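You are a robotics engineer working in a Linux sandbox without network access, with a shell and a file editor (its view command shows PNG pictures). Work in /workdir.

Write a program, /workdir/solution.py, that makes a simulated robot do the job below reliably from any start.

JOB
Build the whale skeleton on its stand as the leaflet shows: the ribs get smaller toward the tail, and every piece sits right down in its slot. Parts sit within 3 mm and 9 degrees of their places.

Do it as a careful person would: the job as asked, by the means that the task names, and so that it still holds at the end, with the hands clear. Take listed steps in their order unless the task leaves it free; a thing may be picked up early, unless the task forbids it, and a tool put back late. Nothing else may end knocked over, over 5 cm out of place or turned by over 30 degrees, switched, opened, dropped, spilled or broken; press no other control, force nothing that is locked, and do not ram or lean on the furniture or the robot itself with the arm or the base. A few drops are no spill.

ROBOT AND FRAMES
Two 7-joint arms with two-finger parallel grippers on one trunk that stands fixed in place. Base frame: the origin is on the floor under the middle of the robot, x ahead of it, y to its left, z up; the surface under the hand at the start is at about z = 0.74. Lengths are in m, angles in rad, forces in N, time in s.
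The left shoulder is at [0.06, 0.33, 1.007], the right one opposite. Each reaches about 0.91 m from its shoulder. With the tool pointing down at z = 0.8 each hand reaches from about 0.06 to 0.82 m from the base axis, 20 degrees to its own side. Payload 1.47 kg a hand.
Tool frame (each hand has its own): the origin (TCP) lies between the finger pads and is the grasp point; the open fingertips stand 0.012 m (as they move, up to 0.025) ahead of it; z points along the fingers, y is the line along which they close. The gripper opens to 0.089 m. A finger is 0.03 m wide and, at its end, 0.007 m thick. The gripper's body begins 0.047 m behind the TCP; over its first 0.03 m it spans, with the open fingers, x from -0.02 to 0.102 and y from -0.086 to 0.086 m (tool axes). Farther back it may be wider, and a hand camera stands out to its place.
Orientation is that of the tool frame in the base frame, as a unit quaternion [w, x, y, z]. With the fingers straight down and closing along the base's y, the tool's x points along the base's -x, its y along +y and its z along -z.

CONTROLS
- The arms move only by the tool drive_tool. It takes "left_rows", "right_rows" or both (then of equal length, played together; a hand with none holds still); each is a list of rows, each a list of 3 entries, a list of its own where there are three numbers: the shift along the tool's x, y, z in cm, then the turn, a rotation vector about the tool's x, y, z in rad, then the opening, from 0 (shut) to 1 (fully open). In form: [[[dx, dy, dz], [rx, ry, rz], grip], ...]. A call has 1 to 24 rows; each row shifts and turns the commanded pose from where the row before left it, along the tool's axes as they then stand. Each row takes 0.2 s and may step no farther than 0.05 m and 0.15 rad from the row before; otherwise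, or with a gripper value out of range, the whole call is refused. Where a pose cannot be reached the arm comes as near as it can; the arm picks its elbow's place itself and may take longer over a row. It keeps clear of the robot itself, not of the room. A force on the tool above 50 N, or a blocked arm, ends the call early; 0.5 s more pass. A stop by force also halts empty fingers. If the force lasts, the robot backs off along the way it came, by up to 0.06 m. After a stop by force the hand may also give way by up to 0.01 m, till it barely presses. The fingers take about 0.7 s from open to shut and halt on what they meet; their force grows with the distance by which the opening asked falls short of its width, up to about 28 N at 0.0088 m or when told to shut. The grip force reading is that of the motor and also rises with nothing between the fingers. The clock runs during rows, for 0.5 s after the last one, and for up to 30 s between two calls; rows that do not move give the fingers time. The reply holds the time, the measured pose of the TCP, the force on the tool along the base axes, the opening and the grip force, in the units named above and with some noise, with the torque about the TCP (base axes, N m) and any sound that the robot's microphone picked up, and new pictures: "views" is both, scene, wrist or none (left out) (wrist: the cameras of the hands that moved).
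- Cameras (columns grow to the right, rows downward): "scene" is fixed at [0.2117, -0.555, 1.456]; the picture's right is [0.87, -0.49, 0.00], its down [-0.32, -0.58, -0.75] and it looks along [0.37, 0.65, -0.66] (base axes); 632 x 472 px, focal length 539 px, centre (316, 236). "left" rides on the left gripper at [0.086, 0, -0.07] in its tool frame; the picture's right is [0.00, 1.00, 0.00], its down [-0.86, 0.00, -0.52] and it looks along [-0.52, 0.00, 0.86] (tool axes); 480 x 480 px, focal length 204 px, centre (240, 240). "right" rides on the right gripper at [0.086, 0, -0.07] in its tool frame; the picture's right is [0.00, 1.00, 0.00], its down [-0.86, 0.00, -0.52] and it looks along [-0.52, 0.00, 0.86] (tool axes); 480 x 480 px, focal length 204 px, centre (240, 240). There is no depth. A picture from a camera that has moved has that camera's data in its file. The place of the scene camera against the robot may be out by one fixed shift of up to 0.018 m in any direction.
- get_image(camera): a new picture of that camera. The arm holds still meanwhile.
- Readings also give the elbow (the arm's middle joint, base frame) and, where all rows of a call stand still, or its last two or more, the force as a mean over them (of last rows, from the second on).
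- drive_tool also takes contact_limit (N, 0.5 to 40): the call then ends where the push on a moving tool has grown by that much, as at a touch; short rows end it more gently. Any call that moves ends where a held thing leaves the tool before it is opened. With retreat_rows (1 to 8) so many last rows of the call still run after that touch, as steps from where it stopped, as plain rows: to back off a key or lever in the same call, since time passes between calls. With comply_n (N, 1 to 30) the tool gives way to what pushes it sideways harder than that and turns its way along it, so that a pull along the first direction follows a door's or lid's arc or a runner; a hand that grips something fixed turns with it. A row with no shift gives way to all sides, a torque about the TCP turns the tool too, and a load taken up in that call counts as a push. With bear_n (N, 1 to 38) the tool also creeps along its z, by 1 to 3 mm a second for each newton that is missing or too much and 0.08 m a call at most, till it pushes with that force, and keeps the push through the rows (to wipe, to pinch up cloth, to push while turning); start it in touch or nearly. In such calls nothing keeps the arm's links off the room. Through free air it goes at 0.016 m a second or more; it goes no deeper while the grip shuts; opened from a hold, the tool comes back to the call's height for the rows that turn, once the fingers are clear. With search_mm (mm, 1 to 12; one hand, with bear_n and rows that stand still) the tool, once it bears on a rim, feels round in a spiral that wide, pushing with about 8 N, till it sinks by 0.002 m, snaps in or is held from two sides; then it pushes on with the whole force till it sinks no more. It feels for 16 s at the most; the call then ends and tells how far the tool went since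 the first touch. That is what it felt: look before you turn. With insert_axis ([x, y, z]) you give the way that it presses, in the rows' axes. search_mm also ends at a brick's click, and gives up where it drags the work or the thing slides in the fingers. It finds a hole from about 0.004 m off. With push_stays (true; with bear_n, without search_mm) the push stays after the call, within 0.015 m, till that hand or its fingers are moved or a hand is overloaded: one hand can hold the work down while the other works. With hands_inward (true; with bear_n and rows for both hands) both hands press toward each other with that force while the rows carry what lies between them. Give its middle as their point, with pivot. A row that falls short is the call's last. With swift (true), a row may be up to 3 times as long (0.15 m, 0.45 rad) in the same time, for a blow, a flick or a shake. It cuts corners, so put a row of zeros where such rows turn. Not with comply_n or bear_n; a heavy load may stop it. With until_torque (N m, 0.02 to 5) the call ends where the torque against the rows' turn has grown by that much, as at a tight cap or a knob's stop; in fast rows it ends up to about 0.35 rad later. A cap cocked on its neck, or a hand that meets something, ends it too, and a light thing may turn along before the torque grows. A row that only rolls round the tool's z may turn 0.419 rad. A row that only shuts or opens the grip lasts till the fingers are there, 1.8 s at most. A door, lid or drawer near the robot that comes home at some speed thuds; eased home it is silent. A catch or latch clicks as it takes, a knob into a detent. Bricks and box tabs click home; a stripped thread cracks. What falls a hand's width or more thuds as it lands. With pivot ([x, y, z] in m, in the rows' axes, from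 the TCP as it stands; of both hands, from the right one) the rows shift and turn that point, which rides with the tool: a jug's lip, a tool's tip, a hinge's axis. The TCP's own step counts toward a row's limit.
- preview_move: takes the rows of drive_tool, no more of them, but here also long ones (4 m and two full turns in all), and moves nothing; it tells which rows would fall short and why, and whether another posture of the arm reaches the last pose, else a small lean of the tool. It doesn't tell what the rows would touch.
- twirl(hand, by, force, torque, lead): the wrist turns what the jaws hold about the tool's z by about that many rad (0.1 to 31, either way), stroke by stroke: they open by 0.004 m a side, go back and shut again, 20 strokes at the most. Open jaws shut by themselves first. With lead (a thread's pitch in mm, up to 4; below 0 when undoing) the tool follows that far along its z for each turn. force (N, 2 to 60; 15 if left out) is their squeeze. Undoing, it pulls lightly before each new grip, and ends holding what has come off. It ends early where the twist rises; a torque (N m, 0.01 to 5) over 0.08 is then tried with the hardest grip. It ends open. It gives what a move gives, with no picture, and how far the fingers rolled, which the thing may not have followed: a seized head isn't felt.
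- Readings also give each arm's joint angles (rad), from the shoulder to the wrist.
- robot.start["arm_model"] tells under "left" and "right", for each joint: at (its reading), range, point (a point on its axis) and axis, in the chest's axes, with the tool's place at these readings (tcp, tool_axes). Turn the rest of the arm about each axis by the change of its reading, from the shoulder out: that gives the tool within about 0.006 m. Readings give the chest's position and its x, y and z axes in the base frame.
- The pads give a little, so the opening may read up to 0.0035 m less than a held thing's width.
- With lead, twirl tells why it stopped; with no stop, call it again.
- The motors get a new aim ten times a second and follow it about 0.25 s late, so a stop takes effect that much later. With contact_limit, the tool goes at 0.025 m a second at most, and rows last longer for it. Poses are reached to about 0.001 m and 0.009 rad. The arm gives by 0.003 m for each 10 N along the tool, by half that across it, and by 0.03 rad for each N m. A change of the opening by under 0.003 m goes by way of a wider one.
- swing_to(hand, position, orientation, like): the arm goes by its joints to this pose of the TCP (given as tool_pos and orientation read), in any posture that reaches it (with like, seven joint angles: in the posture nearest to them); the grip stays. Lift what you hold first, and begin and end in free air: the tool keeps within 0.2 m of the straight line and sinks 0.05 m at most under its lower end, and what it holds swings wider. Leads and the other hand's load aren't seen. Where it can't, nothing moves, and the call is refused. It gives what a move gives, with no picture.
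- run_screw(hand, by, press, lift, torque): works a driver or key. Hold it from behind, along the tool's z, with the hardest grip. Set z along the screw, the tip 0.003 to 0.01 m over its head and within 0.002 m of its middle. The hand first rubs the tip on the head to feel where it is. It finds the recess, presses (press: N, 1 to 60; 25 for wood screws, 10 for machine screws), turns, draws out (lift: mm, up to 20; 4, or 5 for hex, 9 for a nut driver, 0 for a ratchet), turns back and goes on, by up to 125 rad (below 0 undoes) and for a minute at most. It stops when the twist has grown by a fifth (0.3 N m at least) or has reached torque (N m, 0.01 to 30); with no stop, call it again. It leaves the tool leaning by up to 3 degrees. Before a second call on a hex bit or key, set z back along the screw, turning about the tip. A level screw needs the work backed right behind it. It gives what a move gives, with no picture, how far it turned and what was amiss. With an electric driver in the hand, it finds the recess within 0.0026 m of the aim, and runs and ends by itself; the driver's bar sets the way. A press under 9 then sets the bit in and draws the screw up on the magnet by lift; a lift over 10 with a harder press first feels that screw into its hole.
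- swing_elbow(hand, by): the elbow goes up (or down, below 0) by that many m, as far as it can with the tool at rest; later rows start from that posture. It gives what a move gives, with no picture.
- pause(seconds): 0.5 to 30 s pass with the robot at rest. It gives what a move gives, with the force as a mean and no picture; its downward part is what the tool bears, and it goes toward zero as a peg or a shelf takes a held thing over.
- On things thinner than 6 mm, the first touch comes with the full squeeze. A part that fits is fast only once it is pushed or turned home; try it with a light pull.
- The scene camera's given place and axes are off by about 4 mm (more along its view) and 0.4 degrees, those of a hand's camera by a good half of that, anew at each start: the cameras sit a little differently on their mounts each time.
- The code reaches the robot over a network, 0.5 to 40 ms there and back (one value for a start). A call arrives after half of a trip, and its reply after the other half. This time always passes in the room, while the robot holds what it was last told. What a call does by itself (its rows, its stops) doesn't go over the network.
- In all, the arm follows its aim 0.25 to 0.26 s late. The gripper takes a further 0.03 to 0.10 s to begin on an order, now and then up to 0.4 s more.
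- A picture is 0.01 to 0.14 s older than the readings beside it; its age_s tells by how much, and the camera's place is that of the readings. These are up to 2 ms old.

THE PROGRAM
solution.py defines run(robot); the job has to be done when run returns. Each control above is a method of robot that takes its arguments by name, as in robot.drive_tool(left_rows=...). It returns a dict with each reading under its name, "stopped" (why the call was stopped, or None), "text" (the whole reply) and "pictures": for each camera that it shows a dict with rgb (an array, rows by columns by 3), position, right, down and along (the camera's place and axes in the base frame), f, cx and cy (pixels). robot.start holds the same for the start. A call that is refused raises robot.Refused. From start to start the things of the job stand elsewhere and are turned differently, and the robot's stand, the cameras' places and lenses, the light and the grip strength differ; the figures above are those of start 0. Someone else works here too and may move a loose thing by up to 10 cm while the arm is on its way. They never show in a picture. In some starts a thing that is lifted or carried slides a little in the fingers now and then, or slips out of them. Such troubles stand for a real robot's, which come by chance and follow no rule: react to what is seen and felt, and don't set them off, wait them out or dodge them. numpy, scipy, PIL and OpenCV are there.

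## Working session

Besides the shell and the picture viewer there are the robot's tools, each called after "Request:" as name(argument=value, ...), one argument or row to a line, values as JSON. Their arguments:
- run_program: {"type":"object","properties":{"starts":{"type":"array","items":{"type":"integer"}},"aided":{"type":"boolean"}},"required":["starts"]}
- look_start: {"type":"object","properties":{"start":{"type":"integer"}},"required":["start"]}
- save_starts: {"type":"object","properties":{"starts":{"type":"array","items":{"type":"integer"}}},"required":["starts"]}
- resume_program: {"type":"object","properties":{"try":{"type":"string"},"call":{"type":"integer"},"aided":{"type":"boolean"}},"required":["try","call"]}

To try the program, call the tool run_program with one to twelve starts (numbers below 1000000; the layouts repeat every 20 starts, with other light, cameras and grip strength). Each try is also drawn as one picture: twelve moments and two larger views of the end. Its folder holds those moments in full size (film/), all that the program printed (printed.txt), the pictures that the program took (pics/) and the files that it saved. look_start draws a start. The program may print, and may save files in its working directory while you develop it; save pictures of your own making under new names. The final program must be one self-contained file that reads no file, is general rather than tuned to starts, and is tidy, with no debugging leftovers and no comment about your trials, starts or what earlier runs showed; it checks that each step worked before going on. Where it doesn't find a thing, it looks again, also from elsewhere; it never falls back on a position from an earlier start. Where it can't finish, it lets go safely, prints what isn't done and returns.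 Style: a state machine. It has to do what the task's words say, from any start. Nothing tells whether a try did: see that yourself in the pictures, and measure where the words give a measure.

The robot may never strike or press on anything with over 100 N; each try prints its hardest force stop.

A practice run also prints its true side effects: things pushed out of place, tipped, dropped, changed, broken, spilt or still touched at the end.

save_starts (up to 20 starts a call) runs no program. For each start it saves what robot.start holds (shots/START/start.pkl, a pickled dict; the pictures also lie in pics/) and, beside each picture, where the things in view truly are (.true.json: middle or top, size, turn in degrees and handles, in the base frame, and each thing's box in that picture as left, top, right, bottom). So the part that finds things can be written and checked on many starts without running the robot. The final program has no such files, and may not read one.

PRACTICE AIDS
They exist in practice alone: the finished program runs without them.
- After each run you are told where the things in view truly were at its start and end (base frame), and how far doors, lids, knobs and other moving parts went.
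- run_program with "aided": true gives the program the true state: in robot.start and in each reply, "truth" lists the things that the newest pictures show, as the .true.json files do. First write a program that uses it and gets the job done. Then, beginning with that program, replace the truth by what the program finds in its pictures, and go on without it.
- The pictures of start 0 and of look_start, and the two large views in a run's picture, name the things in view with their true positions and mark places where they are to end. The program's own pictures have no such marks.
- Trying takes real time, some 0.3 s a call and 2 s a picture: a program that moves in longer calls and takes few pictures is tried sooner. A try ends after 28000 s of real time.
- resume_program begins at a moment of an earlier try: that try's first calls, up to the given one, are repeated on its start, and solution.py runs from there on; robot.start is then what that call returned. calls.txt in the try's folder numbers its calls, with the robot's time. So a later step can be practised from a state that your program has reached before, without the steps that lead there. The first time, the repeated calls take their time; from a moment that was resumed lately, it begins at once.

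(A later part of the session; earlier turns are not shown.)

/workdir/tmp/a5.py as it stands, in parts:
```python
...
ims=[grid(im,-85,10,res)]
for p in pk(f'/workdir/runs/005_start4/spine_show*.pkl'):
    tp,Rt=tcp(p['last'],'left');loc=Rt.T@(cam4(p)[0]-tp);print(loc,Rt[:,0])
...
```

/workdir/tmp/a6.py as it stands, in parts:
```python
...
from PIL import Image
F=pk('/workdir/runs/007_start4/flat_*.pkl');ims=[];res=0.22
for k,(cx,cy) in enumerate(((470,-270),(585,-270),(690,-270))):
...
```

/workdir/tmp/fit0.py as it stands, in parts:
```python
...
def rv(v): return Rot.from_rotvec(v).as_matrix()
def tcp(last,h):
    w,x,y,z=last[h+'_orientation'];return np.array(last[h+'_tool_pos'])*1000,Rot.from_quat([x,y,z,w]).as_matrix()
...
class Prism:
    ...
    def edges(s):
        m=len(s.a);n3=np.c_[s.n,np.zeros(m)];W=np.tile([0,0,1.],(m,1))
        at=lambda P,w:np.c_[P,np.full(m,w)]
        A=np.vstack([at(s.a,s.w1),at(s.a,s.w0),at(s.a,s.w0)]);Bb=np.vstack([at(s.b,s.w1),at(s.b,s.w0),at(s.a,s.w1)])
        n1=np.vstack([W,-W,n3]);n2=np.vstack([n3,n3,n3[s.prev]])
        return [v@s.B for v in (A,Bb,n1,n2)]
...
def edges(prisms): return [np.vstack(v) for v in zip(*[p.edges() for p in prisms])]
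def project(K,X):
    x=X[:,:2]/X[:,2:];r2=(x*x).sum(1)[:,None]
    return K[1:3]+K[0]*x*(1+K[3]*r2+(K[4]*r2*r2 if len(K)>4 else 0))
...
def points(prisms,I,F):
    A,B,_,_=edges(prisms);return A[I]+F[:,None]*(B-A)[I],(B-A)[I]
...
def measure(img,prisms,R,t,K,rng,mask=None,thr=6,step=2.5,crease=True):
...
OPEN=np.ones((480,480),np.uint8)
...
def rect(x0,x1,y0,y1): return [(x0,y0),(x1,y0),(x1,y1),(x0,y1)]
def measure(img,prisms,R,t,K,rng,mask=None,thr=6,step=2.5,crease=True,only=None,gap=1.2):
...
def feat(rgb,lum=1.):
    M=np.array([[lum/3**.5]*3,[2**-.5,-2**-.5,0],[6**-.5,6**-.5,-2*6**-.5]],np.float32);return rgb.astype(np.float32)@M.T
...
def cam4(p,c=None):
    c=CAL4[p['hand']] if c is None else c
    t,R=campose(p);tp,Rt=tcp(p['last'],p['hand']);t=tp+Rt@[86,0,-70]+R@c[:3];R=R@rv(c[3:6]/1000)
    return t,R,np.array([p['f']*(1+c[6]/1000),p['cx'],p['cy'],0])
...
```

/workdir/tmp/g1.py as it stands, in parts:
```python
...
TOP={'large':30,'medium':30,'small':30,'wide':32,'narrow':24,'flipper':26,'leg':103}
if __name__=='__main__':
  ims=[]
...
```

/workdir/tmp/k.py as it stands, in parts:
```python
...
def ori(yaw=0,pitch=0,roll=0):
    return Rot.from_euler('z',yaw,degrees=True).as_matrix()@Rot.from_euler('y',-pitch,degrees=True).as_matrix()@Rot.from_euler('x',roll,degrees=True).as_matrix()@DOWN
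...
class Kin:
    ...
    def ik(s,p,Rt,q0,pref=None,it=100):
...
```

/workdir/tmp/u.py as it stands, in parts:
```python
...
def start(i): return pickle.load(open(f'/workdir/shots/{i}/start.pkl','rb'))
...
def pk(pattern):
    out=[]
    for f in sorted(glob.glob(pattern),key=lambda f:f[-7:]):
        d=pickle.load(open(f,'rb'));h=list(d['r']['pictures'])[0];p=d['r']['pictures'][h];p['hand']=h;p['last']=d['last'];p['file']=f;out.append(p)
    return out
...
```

View /workdir/runs/012_start4/film.png

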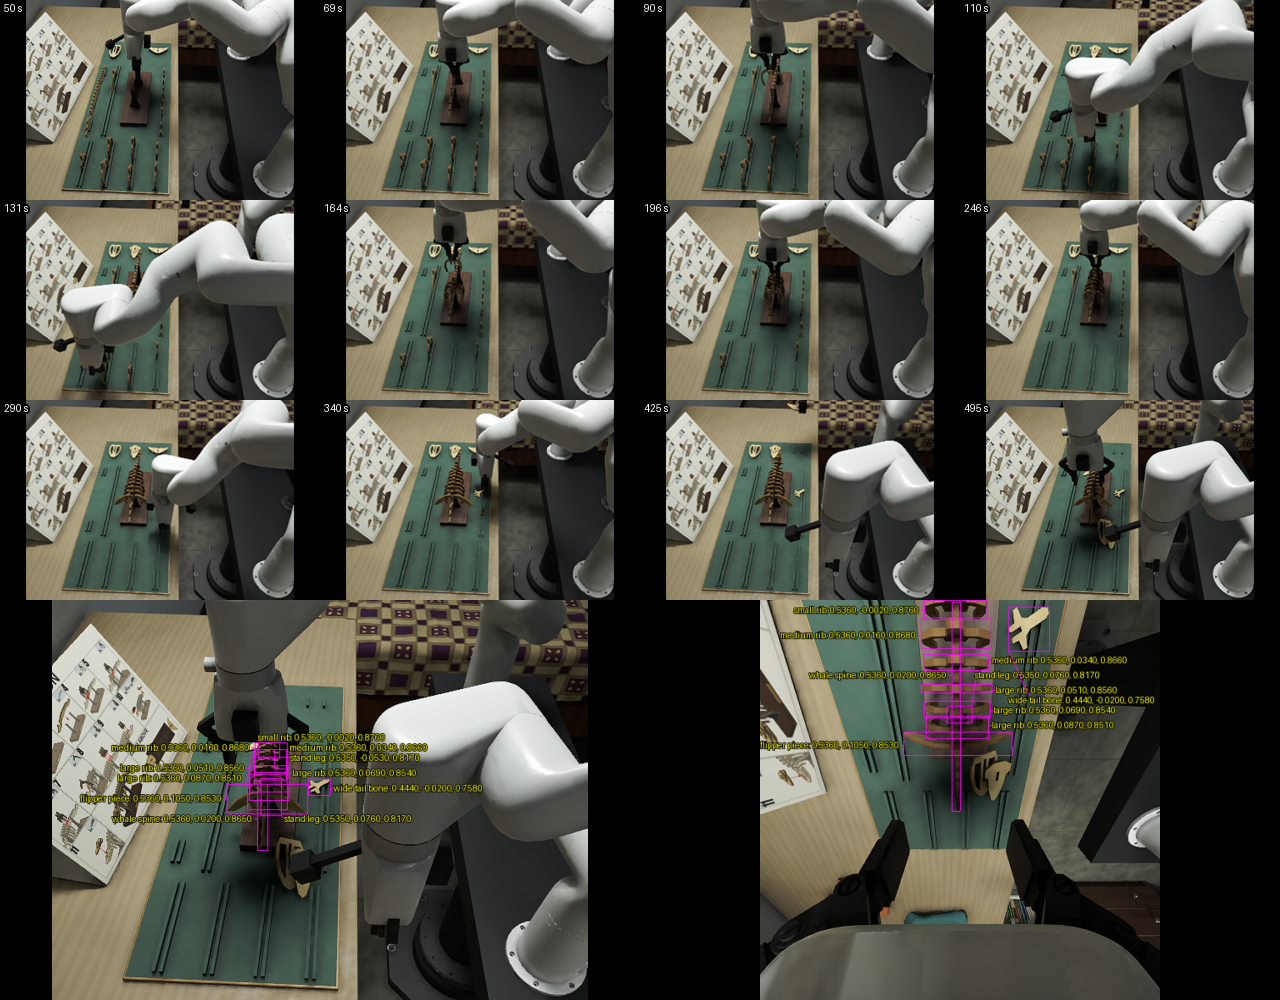

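```bash
cd /workdir/tmp; cat > g2.py <<'E'
from fit0 import *
from g1 import mir
G=dict(tail=-185.5,head=194.5,tz=-7.4,t2=-175.5,t3=-124.5,t4=-73,h4=72.5,h3=115.5,h2=175.5,hz=-6,hs=-1,ts=-1,hp=143,jl=25,sl=10,j=11,s=23,tp=-164,tl=8,tt=8,hn=106.3,hn2=101.3,tn=-142,tn2=-136,top=30,par=14,y0=0,dep=10,bot=-15,ld=8,c=2,pitch=18)
def spine(g):
    g=type('g',(),dict(zip(G,g)));top=lambda y:g.top-g.par*((y-g.y0)/126)**2;c=g.c
    L=[(g.tail,g.ts),(g.tail,g.tz),(g.t2,g.bot),(g.t3,g.bot),(g.t4,0)]
    for y in (-63,63): L+=[(y-4,0),(y-2.8,2.4),(y-2.8,g.ld),(y+2.8,g.ld),(y+2.8,2.4),(y+4,0)]
    L+=[(g.h4,0),(g.h3,g.bot),(g.h2,g.bot),(g.head,g.hz),(g.head,g.hs)]
    post=[(g.jl,g.hs),(g.jl,g.j-c),(g.jl-c,g.j),(g.sl,g.j),(g.sl,g.s-c),(g.sl-c,g.s)]
    L+=[(g.hp+a,z) for a,z in post]+[(g.hp-a,z) for a,z in post[::-1]]+[(g.hn,g.hs),(g.hn2,top(g.hn2))]
    for n in range(13):
        y=(5-n)*g.pitch;f=top(y)-g.dep
        L+=[(y+4,top(y+4)),(y+2.8,top(y+4)-2.4),(y+2.8,f),(y-2.8,f),(y-2.8,top(y-4)-2.4),(y-4,top(y-4))]
    post=[(g.tl,g.ts),(g.tl,g.tt-c),(g.tl-c,g.tt)]
    L+=[(g.tn2,top(g.tn2)),(g.tn,g.ts)]+[(g.tp+a,z) for a,z in post]+[(g.tp-a,z) for a,z in post[::-1]]
    return [Prism([L],'x',-2.5,2.5)]
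def solve(P,x,sig,mod,cam,keep=lambda X:np.ones(len(X),bool),mask=None,rngs=(3,2,1.5,1.5)):
    x0=x.copy()
    for rng in rngs:
        M=[]
        for p in P:
            I,F,q,nn,w=measure(feat(p['rgb']),mod(x),*cam(x,p),rng,mask,step=1.5);k=keep(points(mod(x),I,F)[0]);M.append((I[k],F[k],q[k],nn[k],w[k]))
        def res(x):
            A,B,_,_=edges(mod(x));out=[]
            for p,(I,F,q,nn,w) in zip(P,M):
                R,t,K=cam(x,p);X=A[I]+F[:,None]*(B-A)[I];out.append(((project(K,X@R.T+t)-q)*nn).sum(1)*w)
            return np.r_[np.concatenate(out),0.3*(x-x0)/sig]
        s=least_squares(res,x,loss='cauchy',f_scale=0.4,x_scale=np.minimum(sig,1),max_nfev=12);x=s.x
    print('mad',np.median(abs(s.fun))*1.48);return x
if __name__=='__main__':
    P=pk('/workdir/runs/005_start4/spine_show*.pkl');n=len(G)
    x=np.r_[list(G.values()),-40.4,0,38.9,0,0,0,np.zeros(15)];sig=np.r_[np.full(n,1.5),2,1,2,10,10,10,np.full(15,0.3)];sig[n-1]=1e-3
    def cam(x,p):
        i=[q is p for q in P].index(True)
        tp,Rt=tcp(p['last'],'left');t,R,K=cam4(p);Rp=Rt@np.array([[0,1,0],[1,0,0],[0,0,-1.]])@rv(x[n+3:n+6]/1000)
        return R.T@Rp,R.T@(tp+Rt@x[n:n+3]-t+x[n+6+3*i:n+9+3*i]),K
    x=solve(P,x,sig,lambda x:spine(x[:n]),cam,lambda X:~((abs(X[:,1]-40)<21)&(X[:,2]>12)))
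    print({k:round(float(v),2) for k,v in zip(G,x)},x[n:])
    L=spine(x[:n])[0].loops[0];c=L[:,0]*np.roll(L[:,1],-1)-L[:,1]*np.roll(L[:,0],-1);print('com',((L+np.roll(L,-1,0))*c[:,None]).sum(0)/3/c.sum(),c.sum()/2)
    F=pk('/workdir/runs/007_start4/flat_*.pkl')
    hole=lambda a,b:rect(-a,a,-b,b)
    D={'fluke':([(8,18),(25,8),(43,-12),(50,-28),(28,-20),(8,-20),(0,-14),(2.8,8.3)],(465,-295),lambda v:[Prism([np.vstack([v[:7],(v[:6]*[-1,1])[::-1]]),hole(*v[7])],'z',0,5)]),
    'skull':([(0,62),(7,56),(16,26),(19,0),(27,-6),(27,-20),(12,-30),(0,28),(10,14),(16,-12),(10,-29),(2.8,10.3),(10,0)],(576.5,-295),lambda v:[Prism([np.vstack([v[:7],(v[1:7]*[-1,1])[::-1]]),hole(*v[11])],'z',0,5),Prism([np.vstack([v[7:11],(v[8:11]*[-1,1])[::-1]]),hole(*v[11])],'z',5,v[12,0])]),
    'jaw':([(0,62),(11,56),(22,36),(28,8),(28,-18),(21,-34),(8,44),(17,30),(22,6),(21,-22),(8,-22),(2.8,25.3)],(675,-295),lambda v:[Prism([np.vstack([v[:6],(v[1:6]*[-1,1])[::-1]]),hole(*v[11]),v[6:11],v[6:11]*[-1,1]],'z',0,5)])}
    for k,(name,(v,c,m)) in enumerate(D.items()):
        v=np.array(v,float);x=np.r_[c,759,0,v.ravel()];sig=np.r_[2,2,1,10,np.where(v.ravel()==0,1e-3,1)]
        if name=='skull': sig[4+5]=1
        def cam(x,p):
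            t,R,K=cam4(p);return R.T@rv([0,0,x[3]/1000]),R.T@(x[:3]-t),K
        x=solve(F[3*k:3*k+3],x,sig,lambda x:m(x[4:].reshape(-1,2)),cam,mask=OPEN)
        print(name,x[:4],[tuple(np.round(a,1).tolist()) for a in x[4:].reshape(-1,2)])
E
python g2.py; cat > k1.py <<'E'
from k import *
from u import start
s=start(4);K=Kin(s,'left');print(K.pt,K.ax,K.tcp,K.at)
for z in (0.86,0.885,0.9,0.92):
    q0=np.array([.45,0,0,1.8,0,1.3,-1.1]);print(z,*K.ik(np.array([.6985,.0133,z]),ori(90),q0,q0))
E
python k1.py; grep -n "0.8845" ../runs/010_start4/printed.txt; grep "stopped" ../runs/012_start4/printed.txt | sed -n 3p
```

```text
mad 0.15897092514195327
{'tail': -185.44, 'head': 194.36, 'tz': -7.58, 't2': -175.31, 't3': -125.18, 't4': -72.04, 'h4': 72.56, 'h3': 119.74, 'h2': 174.86, 'hz': -5.72, 'hs': -1.33, 'ts': -1.2, 'hp': 142.89, 'jl': 25.38, 'sl': 10.14, 'j': 10.71, 's': 22.68, 'tp': -164.25, 'tl': 8.19, 'tt': 7.78, 'hn': 106.04, 'hn2': 101.0, 'tn': -142.3, 'tn2': -135.04, 'top': 29.59, 'par': 14.23, 'y0': -0.23, 'dep': 9.93, 'bot': -15.51, 'ld': 7.98, 'c': 1.79, 'pitch': 18.0} [-40.252   0.784  38.782  -3.1     4.067  -0.738   0.048   0.241  -0.023  -0.048   0.203   0.08   -0.31   -0.077   0.042   0.096  -0.063   0.174   0.114  -0.405  -0.286]
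com [6.017 5.757] 8733.351959172758
mad 0.1323758977439082
fluke [ 464.98  -295.124  759.205   -0.279] [(8.1, 18.1), (24.2, 8.0), (43.4, -12.2), (50.4, -28.2), (28.0, -20.1), (8.0, -20.1), (0.0, -14.1), (2.7, 8.3)]
mad 0.17258798263116729
skull [ 576.877 -295.198  759.024    0.696] [(-0.0, 62.5), (7.1, 56.5), (16.1, 26.3), (19.1, 0.0), (27.2, -6.0), (27.2, -20.2), (12.1, -30.3), (0.0, 28.1), (9.9, 14.0), (15.9, -12.0), (9.8, -28.2), (2.8, 10.4), (9.9, 0.0)]
mad 0.17934648141930912
jaw [ 674.836 -295.149  759.327   -0.363] [(-0.0, 62.2), (11.2, 56.2), (22.2, 36.1), (28.2, 8.1), (28.2, -18.1), (21.2, -34.1), (8.1, 44.0), (17.0, 30.0), (22.1, 6.0), (21.1, -22.1), (8.1, -22.1), (2.7, 25.5)]
[[0.06   0.33   0.    ]
 [0.06   0.33   0.    ]
 [0.0335 0.544  0.1984]
 [0.0725 0.5228 0.2264]
 [0.3315 0.3115 0.334 ]
 [0.3315 0.3115 0.334 ]
 [0.3845 0.2568 0.2371]] [[ 0.          0.         -1.        ]
 [ 0.99239436  0.1230993   0.        ]
 [ 0.09059999 -0.73019991 -0.67719992]
 [ 0.66159645  0.55239704 -0.50709728]
 [-0.68919828  0.71439821 -0.1209997 ]
 [ 0.71949492  0.6944951   0.00189999]
 [-0.00209999 -0.0006      0.99999762]] [0.3848 0.2569 0.0873] [ 1.4474  -0.82694 -0.76044  2.09684 -0.53809  1.69105 -2.33769]
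0.86 [ 0.46000362  1.1136538   0.00087033  0.63005371 -0.00078585  1.39772975 -1.11028288] 7.864090670584148e-17
0.885 [ 0.46021682  1.20001215  0.00039637  0.40023988 -0.00037046  1.54106631 -1.11043723] 5.476224045455108e-05
0.9 [ 0.46098311  1.17782941 -0.00338467  0.39981473  0.00313013  1.55865529 -1.11114235] 0.002368742830755948
0.92 [ 0.46076156  1.21364098 -0.0034446   0.2786254   0.00324579  1.64418586 -1.11103305] 0.008181822326676202
58:go left t 61.6 p [0.6985 0.0133 0.8845] err [  -1.5    1.3 -115.5] deg [ 0.    0.   -0.16] F [0.6, -0.7, -0.1] w 0.0048 q [ 0.45  1.19  0.05  0.42 -0.04  1.53 -1.1 ] 
go left t 322.3 p [ 0.4901 -0.0369  0.9996] err [-44.9  31.1  -0.4] deg [  0.08   0.08 -37.02] F [0.5, -0.2, -0.9] w 0.0001 q [ 0.69  0.31  0.02  1.55 -0.    1.28 -1.51] stopped in row 9 (left hand): the held thing left the tool; the commanded pose is now the measured one
```

```bash
cd /workdir; ls; ls dev tmp runs; wc -l dev/*.py tmp/*.py; cat dev/lib0.py dev/kin0.py
```

```text
dev
pics
runs
shots
solution.py
start0
tmp
dev:
exp1.py
exp2.py
kin0.py
lib0.py

runs:
002_start1
003_start6
004_start6
005_start4
006_start4
007_start4
008_start4
009_start4
010_start4
011_start4
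012_start4

tmp:
a.png
a1.py
a2.py
a3.py
a4.py
a5.py
a6.py
a7.py
a8.py
a9.py
b.png
b1.pkl
b1.py
c.png
fit0.py
g1.py
g2.py
k.py
k1.py
s1.png
s2.png
sc0.png
sc12.png
sc18.png
sc6.png
u.py
   11 dev/exp1.py
   40 dev/exp2.py
   26 dev/kin0.py
   72 dev/lib0.py
    6 tmp/a1.py
    9 tmp/a2.py
    4 tmp/a3.py
   10 tmp/a4.py
   12 tmp/a5.py
    9 tmp/a6.py
    8 tmp/a7.py
    2 tmp/a8.py
    8 tmp/a9.py
   46 tmp/b1.py
  121 tmp/fit0.py
   39 tmp/g1.py
   51 tmp/g2.py
   78 tmp/k.py
    5 tmp/k1.py
   43 tmp/u.py
  600 total
import numpy as np, pickle
from scipy.spatial.transform import Rotation as Rot
np.set_printoptions(suppress=True,linewidth=200)
def pose(r,h):
    w,x,y,z=r[h+'_orientation']
    return np.array(r[h+'_tool_pos'],float),Rot.from_quat([x,y,z,w]).as_matrix()
def quat(R):
    x,y,z,w=Rot.from_matrix(R).as_quat();return [w,x,y,z]
DOWN=np.array([[-1,0,0],[0,1,0],[0,0,-1.]])
def ori(yaw=0,pitch=0,roll=0):
    return Rot.from_euler('z',yaw,degrees=True).as_matrix()@Rot.from_euler('y',-pitch,degrees=True).as_matrix()@Rot.from_euler('x',roll,degrees=True).as_matrix()@DOWN
CAM=np.array([0.086,0,-0.07])
class Bot:
    def __init__(s,robot):
        s.robot=robot;s.r=robot.start;s.grip={'left':1.,'right':1.};s.n=0
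        s.cmd={h:pose(s.r,h) for h in s.grip}
    def rows(s,h,p1,R1,step=0.045,n=None):
        p,R=s.cmd[h]
        rv=Rot.from_matrix(R.T@R1).as_rotvec()
        n=n or max(1,int(np.ceil(max(np.linalg.norm(p1-p)/step,np.linalg.norm(rv)/0.14))))
        rows=[]
        for i in range(n):
            Ri=R@Rot.from_rotvec(rv*i/n).as_matrix()
            rows.append([(Ri.T@(p1-p)/n*100).tolist(),(rv/n).tolist(),s.grip[h]])
        return rows
    def show(s,h,tag=''):
        p,R=pose(s.r,h);p1,R1=s.cmd[h]
        print(tag,h,'t',s.r['t'],'p',p,'err',np.round((p-p1)*1000,2),'deg',np.round(np.degrees(Rot.from_matrix(R@R1.T).as_rotvec()),2),'F',s.r[h+'_force'],'w',s.r[h+'_gripper_width'],'q',np.round(s.r[h+'_joint angles'],2),s.r['stopped'] or '')
    def go(s,h,p1,R1,step=0.045,n=None,hold=0,**kw):
        p1=np.array(p1,float)
        rows=s.rows(h,p1,R1,step,n)+[[[0,0,0],[0,0,0],s.grip[h]]]*hold
        for i in range(0,len(rows),24):
            s.r=s.robot.drive_tool(**{h+'_rows':rows[i:i+24]},**kw)
            if s.r['stopped']: break
        s.cmd[h]=(p1,R1)
        s.show(h,'go')
        if s.r['stopped']: s.cmd[h]=pose(s.r,h)
        return s.r
    def swing(s,h,p,R,like=None):
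        kw={} if like is None else dict(like=list(like))
        s.r=s.robot.swing_to(hand=h,position=list(map(float,p)),orientation=quat(R),**kw)
        s.cmd[h]=(np.array(p,float),R);s.show(h,'swing')
    def pause(s,h,t=0.5):
        s.r=s.robot.pause(seconds=t);s.show(h,'pause')
    def snap(s,cam,name=None):
        r=s.robot.get_image(camera=cam)
        s.n+=1
        pickle.dump(dict(r=r,last=s.r),open(f'{name or "snap"}_{s.n:03d}.pkl','wb'))
        return r
    def look(s,h,campos,R,name=None):
        s.go(h,np.array(campos)-R@CAM,R,hold=2)
        return s.snap(h,name)
    def rel(s,h,p1,R1,step=0.045,hold=0,tag='rel',**kw):
        "move by the difference to the measured pose"
        s.cmd[h]=pose(s.r,h)
        return s.go(h,p1,R1,step,hold=hold,**kw)
    def fine(s,h,p1,R1,n=2,step=0.045):
        s.rel(h,p1,R1,step,hold=1)
        for i in range(n): s.rel(h,p1,R1,hold=1)
    def set_grip(s,h,g):
        s.grip[h]=g;s.r=s.robot.drive_tool(**{h+'_rows':[[[0,0,0],[0,0,0],g]]});s.show(h,'grip');print('   gripforce',s.r[h+'_gripper_force'])
    def nat(b,h,p,R):
        K=Kin(b.robot.start,h)
        sy=0.33 if h=='left' else -0.33
        a=np.arctan2(p[1]-sy,p[0]-0.06)*(-1 if h=='left' else 1)
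        best=None
        for q7 in (0,-1.5,1.5):
            q0=np.array([a,0,0,1.8,0,1.3,q7]);q,e=K.ik(np.array(p),R,q0,q0)
            if best is None or e<best[1]-1e-4: best=(q,e)
        b.swing(h,p,R,like=best[0])
    def view(b,h,cam,R,name):
        b.nat(h,np.array(cam)-R@CAM,R);b.pause(h);b.snap(h,name+'_'+h)
class Kin:
    def __init__(s,start,h):
        m=start['arm_model'][h]
        s.at=np.array(m['at']);s.rng=np.array(m['range']);s.pt=np.array(m['point']);s.ax=np.array(m['axis'])
        s.ax/=np.linalg.norm(s.ax,axis=1)[:,None]
        s.tcp=np.array(m['tcp']);s.R0=np.array(m['tool_axes']).T
        s.cp=np.array(start['chest position']);s.cR=np.array(start['chest axes']).T
    def fk(s,q):
        R=s.cR.copy();t=s.cp.copy();P=[];A=[]
        for i in range(7):
            P.append(R@s.pt[i]+t);A.append(R@s.ax[i])
            Ri=Rot.from_rotvec(s.ax[i]*(q[i]-s.at[i])).as_matrix()
            t=t+R@(s.pt[i]-Ri@s.pt[i]);R=R@Ri
        return R@s.tcp+t,R@s.R0,np.array(P),np.array(A)
    def ik(s,p,Rt,q0,pref=None,it=100):
        q=np.array(q0,float)
        for k in range(it):
            x,R,P,A=s.fk(q)
            e=np.r_[p-x,0.3*Rot.from_matrix(Rt@R.T).as_rotvec()]
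            J=np.vstack([np.cross(A,x-P).T,0.3*A.T])
            Jp=J.T@np.linalg.inv(J@J.T+1e-4*np.eye(6))
            dq=Jp@e
            if pref is not None and k<it*0.7: dq+=0.3*(np.eye(7)-Jp@J)@(np.array([1,0,3,0,1,0,0])/3*(pref-q))
            dq*=min(1,0.3/max(1e-9,np.abs(dq).max()))
            q=np.clip(q+dq,s.rng[:,0]+0.05,s.rng[:,1]-0.05)
        return q,np.linalg.norm(e)
```

```bash
cd /workdir; cat dev/exp2.py; cat tmp/fit0.py; cat tmp/u.py
```

```text
def mm(*v): return np.array(v,float)/1000
def truth(b,name,cam,tag):
    r=b.snap(cam,tag);p=pose(b.r,cam)[0]
    T=[t for t in r['truth'] if name in t['name']]
    for t in sorted(T,key=lambda t:np.linalg.norm(np.array(t['centre'])-p))[:1]+[t for t in r['truth'] if 'spine' in t['name'] and name!='spine' and t['centre'][2]>0.8]: print('   T',tag,t['name'],t['centre'],t['yaw'],t['tilt'],t['foot_top_z'])
def job(b,h,name,pick,yaw0,op,place,yaw1,touch,search=False,op2=None):
    print('=====',name);robot=b.robot
    try: b.nat(h,mm(min(pick[0],600),pick[1],990),ori(yaw0))
    except robot.Refused: print('refused');b.go(h,mm(min(pick[0],600),pick[1],990),ori(yaw0))
    b.grip[h]=op;b.go(h,mm(pick[0],pick[1],pick[2]+70),ori(yaw0),step=0.02,hold=1);truth(b,name,h,'hover')
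    b.go(h,mm(*pick),ori(yaw0),step=0.012,hold=1);b.set_grip(h,0);truth(b,name,h,'grip')
    b.go(h,mm(pick[0],pick[1],pick[2]+15),ori(yaw0),step=0.005)
    b.go(h,mm(pick[0],pick[1],pick[2]+50),ori(yaw0),step=0.02)
    b.go(h,mm(min(pick[0],650),pick[1],1000),ori(yaw0),step=0.02)
    b.go(h,mm(place[0],place[1],1000),ori(yaw1),step=0.025)
    b.go(h,mm(place[0],place[1],touch+10),ori(yaw1),step=0.012,hold=2);truth(b,name,h,'above')
    b.go(h,mm(place[0],place[1],touch+3),ori(yaw1),step=0.003)
    b.go(h,mm(place[0],place[1],place[2]-6),ori(yaw1),step=0.002,contact_limit=4)
    z=b.r[h+'_tool_pos'][2]*1000;print('   short by',round(z-place[2],1))
    if z-place[2]>7 and search:
        truth(b,name,h,'stuck')
        b.r=robot.drive_tool(**{h+'_rows':[[[0,0,0],[0,0,0],0]]*2},bear_n=6,search_mm=3);b.cmd[h]=pose(b.r,h);b.show(h,'search');print([l for l in b.r['text'].split('\n') if 'touch' in l])
        z=b.r[h+'_tool_pos'][2]*1000;print('   short by',round(z-place[2],1))
    truth(b,name,h,'seated')
    b.set_grip(h,op2 or op)
    p,R=b.cmd[h];b.go(h,p+mm(0,0,20),R,step=0.005);b.go(h,np.r_[p[:2],0.99],R,step=0.02,hold=1);truth(b,name,h,'done')
def run(robot):
    b=Bot(robot);h='left'
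    fl=lambda y:854+20-14*(y/126)**2
    for name,x,y,H,n in ():
        ys=90-18*n;job(b,h,name,(x+6,y,749+H+35.5),180,0.3,(535,10+ys-6,fl(ys)+35.5),90,fl(ys)+35.5+24)
    b.nat('left',mm(350,400,1000),ori(180))
    job(b,'right','flipper',(646,-80,749+50+35.5),180,0.3,(535,106,fl(90)+35.5),270,fl(90)+35.5+24)
    b.nat('right',mm(350,-400,1000),ori(180))
    for name,y,n in (('wide',160,8),('wide',10,9),('wide',-65,10),('narrow',85,11),('narrow',-135,12)):
        ys=90-18*n;job(b,h,name,(424,y,749+14+35.5),0,0.3,(535,10+ys-6,fl(ys)+35.5),90,fl(ys)+35.5+24)
    b.nat('left',mm(350,400,1000),ori(180));h='right'
    job(b,h,'fluke',(445,-296,776.5),180,0.56,(515,-155,870.5),180,879.5,True,0.49)
    job(b,h,'jaw',(675,-295,773.8),90,0.8,(535,153,867.8),90,891.8,True)
    job(b,h,'skull',(576.5,-305.5,777),90,0.8,(535,143,883),90,895,True)
# offline fitter, units mm
import numpy as np,cv2
from scipy.spatial.transform import Rotation as Rot
from scipy.optimize import least_squares
from u import pk,sheet
np.set_printoptions(suppress=True,linewidth=200,precision=3)
def rv(v): return Rot.from_rotvec(v).as_matrix()
def tcp(last,h):
    w,x,y,z=last[h+'_orientation'];return np.array(last[h+'_tool_pos'])*1000,Rot.from_quat([x,y,z,w]).as_matrix()
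def campose(p):
    R=np.array([p['right'],p['down'],p['along']]).T;U,_,V=np.linalg.svd(R);return np.array(p['position'])*1000,U@V
AX={'y':np.array([[1,0,0],[0,0,1],[0,1,0.]]),'x':np.array([[0,1,0],[0,0,1],[1,0,0.]]),'z':np.eye(3)} # rows: u,v,w in piece frame
def area(L): return 0.5*np.sum(L[:,0]*np.roll(L[:,1],-1)-L[:,1]*np.roll(L[:,0],-1))
class Prism:
    def __init__(s,loops,axis,w0,w1):
        s.B=AX[axis];s.w0,s.w1=w0,w1;s.loops=[]
        for i,L in enumerate(loops):
            L=np.array(L,float)
            if (area(L)>0)!=(i==0): L=L[::-1]
            s.loops.append(L)
        s.a=np.vstack(s.loops);s.b=np.vstack([np.roll(L,-1,0) for L in s.loops])
        d=s.b-s.a;n=np.c_[d[:,1],-d[:,0]];n/=np.linalg.norm(n,axis=1)[:,None];s.n=n
        s.prev=np.concatenate([np.roll(np.arange(len(L)),1)+o for L,o in zip(s.loops,np.cumsum([0]+[len(L) for L in s.loops]))])
    def edges(s):
        m=len(s.a);n3=np.c_[s.n,np.zeros(m)];W=np.tile([0,0,1.],(m,1))
        at=lambda P,w:np.c_[P,np.full(m,w)]
        A=np.vstack([at(s.a,s.w1),at(s.a,s.w0),at(s.a,s.w0)]);Bb=np.vstack([at(s.b,s.w1),at(s.b,s.w0),at(s.a,s.w1)])
        n1=np.vstack([W,-W,n3]);n2=np.vstack([n3,n3,n3[s.prev]])
        return [v@s.B for v in (A,Bb,n1,n2)]
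    def hides(s,X,c):
        X=X@s.B.T;c=s.B@c;d=c-X;d/=np.linalg.norm(d,axis=1)[:,None];X=X+0.3*d
        dw=np.where(abs(d[:,2])<1e-9,1e-9,d[:,2])
        t0=(s.w0-X[:,2])/dw;t1=(s.w1-X[:,2])/dw;lo=np.maximum(np.minimum(t0,t1),0);hi=np.minimum(np.maximum(t0,t1),1000)
        ok=hi>lo;P=X[:,:2]+lo[:,None]*d[:,:2];Q=X[:,:2]+hi[:,None]*d[:,:2]
        cr=lambda a,b:a[...,0]*b[...,1]-a[...,1]*b[...,0]
        e=(s.b-s.a)[None];pq=(Q-P)[:,None];ap=s.a[None]-P[:,None];den=cr(pq,e);den=np.where(abs(den)<1e-12,1e-12,den)
        t=cr(ap,e)/den;u=cr(ap,pq)/den
        hit=((t>0)&(t<1)&(u>=0)&(u<=1)).any(1)
        ya,yb=s.a[None,:,1],s.b[None,:,1];py=P[:,1:2]
        xs=s.a[None,:,0]+(py-ya)/np.where(yb==ya,1e-9,yb-ya)*e[...,0]
        ins=(((ya>py)!=(yb>py))&(xs>P[:,:1])).sum(1)%2==1
        return ok&(hit|ins)
def edges(prisms): return [np.vstack(v) for v in zip(*[p.edges() for p in prisms])]
def project(K,X):
    x=X[:,:2]/X[:,2:];r2=(x*x).sum(1)[:,None]
    return K[1:3]+K[0]*x*(1+K[3]*r2+(K[4]*r2*r2 if len(K)>4 else 0))
def sample(prisms,R,t,K,step=2.5,crease=True):
    "R,t: piece->camera. returns edge idx, frac, silhouette flag"
    A,B,n1,n2=edges(prisms);c=-R.T@t
    f1=((c-A)*n1).sum(1)>0;f2=((c-A)*n2).sum(1)>0
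    Ac,Bc=A@R.T+t,B@R.T+t
    use=(f1!=f2)|(f1&f2&((n1*n2).sum(1)<0.6)&crease)
    I=[];F=[]
    for i in np.nonzero(use)[0]:
        if min(Ac[i,2],Bc[i,2])<10: L=300
        else: L=min(600,np.linalg.norm(np.diff(project(K*[1,1,1,0,0][:len(K)],np.array([Ac[i],Bc[i]])),axis=0)))
        n=int((L-2)/step)+(L>2.2)
        if n>0: I+=[i]*n;F+=list(0.5+(np.arange(n)-(n-1)/2)*step/L)
    I=np.array(I,int);F=np.array(F);X=A[I]+F[:,None]*(B-A)[I]
    ok=(X@R.T+t)[:,2]>20
    for p in prisms: ok&=~p.hides(X,c)
    return I[ok],F[ok],(f1!=f2)[I[ok]]
def points(prisms,I,F):
    A,B,_,_=edges(prisms);return A[I]+F[:,None]*(B-A)[I],(B-A)[I]
def search(img,uv,nrm,rng):
    s=np.arange(-rng-1,rng+1.01,0.25);tan=np.c_[-nrm[:,1],nrm[:,0]];prof=0
    for t in (-0.8,0,0.8):
        q=(uv[:,None]+s[None,:,None]*nrm[:,None]+t*tan[:,None]-0.5).astype(np.float32)
        prof=prof+cv2.remap(img,q[...,0],q[...,1],cv2.INTER_CUBIC,borderMode=cv2.BORDER_REPLICATE)/3
    g=np.linalg.norm(prof[:,6:]-prof[:,:-6],axis=2);sg=s[3:-3]
    pkk=(g[:,1:-1]>=g[:,:-2])&(g[:,1:-1]>g[:,2:])
    sc=np.where(pkk,g[:,1:-1]*np.exp(-0.5*(sg[1:-1]/(0.6*rng))**2),0);k=sc.argmax(1)+1;i=np.arange(len(k))
    a,b,c=g[i,k-1],g[i,k],g[i,k+1];off=sg[k]+0.25*0.5*(a-c)/np.minimum(a-2*b+c,-1e-6)
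    return off,np.where(sc.max(1)>0,b,0)
def measure(img,prisms,R,t,K,rng,mask=None,thr=6,step=2.5,crease=True):
    I,F,sil=sample(prisms,R,t,K,step,crease);X,D=points(prisms,I,F)
    uv=project(K,X@R.T+t);d=project(K,(X+1e-3*D)@R.T+t)-uv;d/=np.linalg.norm(d,axis=1)[:,None];n=np.c_[d[:,1],-d[:,0]]
    H,W=img.shape[:2];ok=(uv>4).all(1)&(uv<[W-4,H-4]).all(1)
    if mask is not None: ok&=mask[np.clip(uv[:,1].astype(int),0,H-1),np.clip(uv[:,0].astype(int),0,W-1)]
    I,F,uv,n=I[ok],F[ok],uv[ok],n[ok]
    if not len(I): return I,F,uv,n,np.zeros(0)
    off,g=search(img,uv,n,rng);ok=g>thr
    return I[ok],F[ok],(uv+off[:,None]*n)[ok],n[ok],np.minimum(g[ok]/25,1)
def draw(rgb,prisms,R,t,K,z=3,gamma=0.7,box=None):
    I,F,s=sample(prisms,R,t,K,0.7);X,_=points(prisms,I,F);uv=project(K,X@R.T+t)
    im=cv2.resize((255*(rgb/255.)**gamma).astype(np.uint8),None,fx=z,fy=z,interpolation=cv2.INTER_CUBIC)
    for (u,v),q in zip(uv*z,s):
        if 0<=u<im.shape[1] and 0<=v<im.shape[0]: im[int(v),int(u)]=(255,0,0) if q else (0,80,255)
    return im,uv
OPEN=np.ones((480,480),np.uint8)
cv2.fillPoly(OPEN,[np.array([[0,480],[0,365],[70,345],[135,272],[168,272],[168,330],[120,395],[360,395],[312,330],[312,272],[345,272],[410,345],[480,365],[480,480]])],0);OPEN=OPEN>0
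def rect(x0,x1,y0,y1): return [(x0,y0),(x1,y0),(x1,y1),(x0,y1)]
def measure(img,prisms,R,t,K,rng,mask=None,thr=6,step=2.5,crease=True,only=None,gap=1.2):
    I,F,sil=sample(prisms,R,t,K,step,crease);X,D=points(prisms,I,F)
    uv=project(K,X@R.T+t);d=project(K,(X+1e-3*D)@R.T+t)-uv;d/=np.linalg.norm(d,axis=1)[:,None];n=np.c_[d[:,1],-d[:,0]]
    H,W=img.shape[:2];ok=(uv>4).all(1)&(uv<[W-4,H-4]).all(1)
    if mask is not None: ok&=mask[np.clip(uv[:,1].astype(int),0,H-1),np.clip(uv[:,0].astype(int),0,W-1)]
    I,F,uv,n,d,sil=I[ok],F[ok],uv[ok],n[ok],d[ok],sil[ok]
    if not len(I): return I,F,uv,n,np.zeros(0)
    off,g=search(img,uv,n,rng);ok=g>thr
    q=uv+off[:,None]*n
    # another model edge nearer to the found point?
    dd=q[:,None]-uv[None];al=abs((dd*d[None]).sum(2));ac=abs((dd*n[None]).sum(2))
    other=(I[:,None]!=I[None])&(abs(n@n.T)>0.8)&(al<step*0.55)
    near=np.where(other,ac,99).min(1)
    ok&=near>abs(off)
    w=np.minimum(g/25,1)*np.where(near<gap+abs(off),0.3,1)
    if only is not None: ok&=only(I)
    return I[ok],F[ok],q[ok],n[ok],w[ok]
def feat(rgb,lum=1.):
    M=np.array([[lum/3**.5]*3,[2**-.5,-2**-.5,0],[6**-.5,6**-.5,-2*6**-.5]],np.float32);return rgb.astype(np.float32)@M.T
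CAL4={'left':np.array([0.4,-0.25,1.08,-3.2,-0.36,2.3,-5.3]),'right':np.array([1.58,3.5,-0.85,3.2,0.64,1.7,0])}
def cam4(p,c=None):
    c=CAL4[p['hand']] if c is None else c
    t,R=campose(p);tp,Rt=tcp(p['last'],p['hand']);t=tp+Rt@[86,0,-70]+R@c[:3];R=R@rv(c[3:6]/1000)
    return t,R,np.array([p['f']*(1+c[6]/1000),p['cx'],p['cy'],0])
def rectify(p,o,ex,ey,w,h,res,gamma=0.7):
    t,R,K=cam4(p);gx,gy=np.meshgrid((np.arange(w)+.5)*res,(np.arange(h)+.5)*res)
    X=np.asarray(o)+gx[...,None]*np.asarray(ex)+gy[...,None]*np.asarray(ey)
    uv=project(K,(X.reshape(-1,3)-t)@R).reshape(h,w,2).astype(np.float32)-0.5
    return cv2.remap((255*(p['rgb']/255.)**gamma).astype(np.uint8),uv[...,0],uv[...,1],cv2.INTER_CUBIC)
import json,pickle,numpy as np,cv2
from PIL import Image
def ray(p,u,v):
    d=np.array(p['along'])+np.array(p['right'])*(u-p['cx'])/p['f']+np.array(p['down'])*(v-p['cy'])/p['f']
    return d
def onz(p,u,v,z):
    d=ray(p,u,v);o=np.array(p['position']);return o+d*(z-o[2])/d[2]
def proj(p,X):
    d=np.asarray(X)-np.array(p['position']);w=d@np.array(p['along'])
    return np.stack([p['cx']+p['f']*(d@np.array(p['right']))/w,p['cy']+p['f']*(d@np.array(p['down']))/w],-1)
def tri(obs):
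    A=np.zeros((3,3));b=np.zeros(3)
    for p,u,v in obs:
        d=ray(p,u,v);d/=np.linalg.norm(d);M=np.eye(3)-np.outer(d,d);A+=M;b+=M@np.array(p['position'])
    return np.linalg.solve(A,b)
def start(i): return pickle.load(open(f'/workdir/shots/{i}/start.pkl','rb'))
def load(path):
    p=json.load(open(path.replace('.png','.json')));p['rgb']=np.array(Image.open(path).convert('RGB'));return p
def ortho(p,o,ex,ey,w,h,res):
    gx,gy=np.meshgrid(np.arange(w)*res,np.arange(h)*res)
    X=np.asarray(o)+gx[...,None]*np.asarray(ex)+gy[...,None]*np.asarray(ey)
    uv=proj(p,X).astype(np.float32)
    return cv2.remap(p['rgb'],uv[...,0]-0.5,uv[...,1]-0.5,cv2.INTER_CUBIC)
def grid(im,x0,y0,res,sx=1,sy=1,step=5):
    im=im.copy();h,w=im.shape[:2];ov=im.copy()
    for ax,(o,n,s) in enumerate(((x0,w,sx),(y0,h,sy))):
        lo,hi=sorted((o,o+s*n*res))
        for v in range(int(np.ceil(lo/step))*step,int(hi)+1,step):
            k=int(round((v-o)/s/res));col=(255,0,0) if v%10==0 else (0,120,255)
            if ax==0: cv2.line(ov,(k,0),(k,h),col,1)
            else: cv2.line(ov,(0,k),(w,k),col,1)
            if v%10==0: cv2.putText(im,str(v),(k+2,12) if ax==0 else (2,k-2),0,0.45,(255,255,0) ,1);cv2.putText(ov,str(v),(k+2,12) if ax==0 else (2,k-2),0,0.45,(255,0,255),1)
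    return cv2.addWeighted(im,0.6,ov,0.4,0)
import glob
def pk(pattern):
    out=[]
    for f in sorted(glob.glob(pattern),key=lambda f:f[-7:]):
        d=pickle.load(open(f,'rb'));h=list(d['r']['pictures'])[0];p=d['r']['pictures'][h];p['hand']=h;p['last']=d['last'];p['file']=f;out.append(p)
    return out
def sheet(ims,n,path):
    ims=list(ims)
    while len(ims)%n: ims.append(ims[0]*0)
    Image.fromarray(np.vstack([np.hstack(ims[i:i+n]) for i in range(0,len(ims),n)])).save(path)
```

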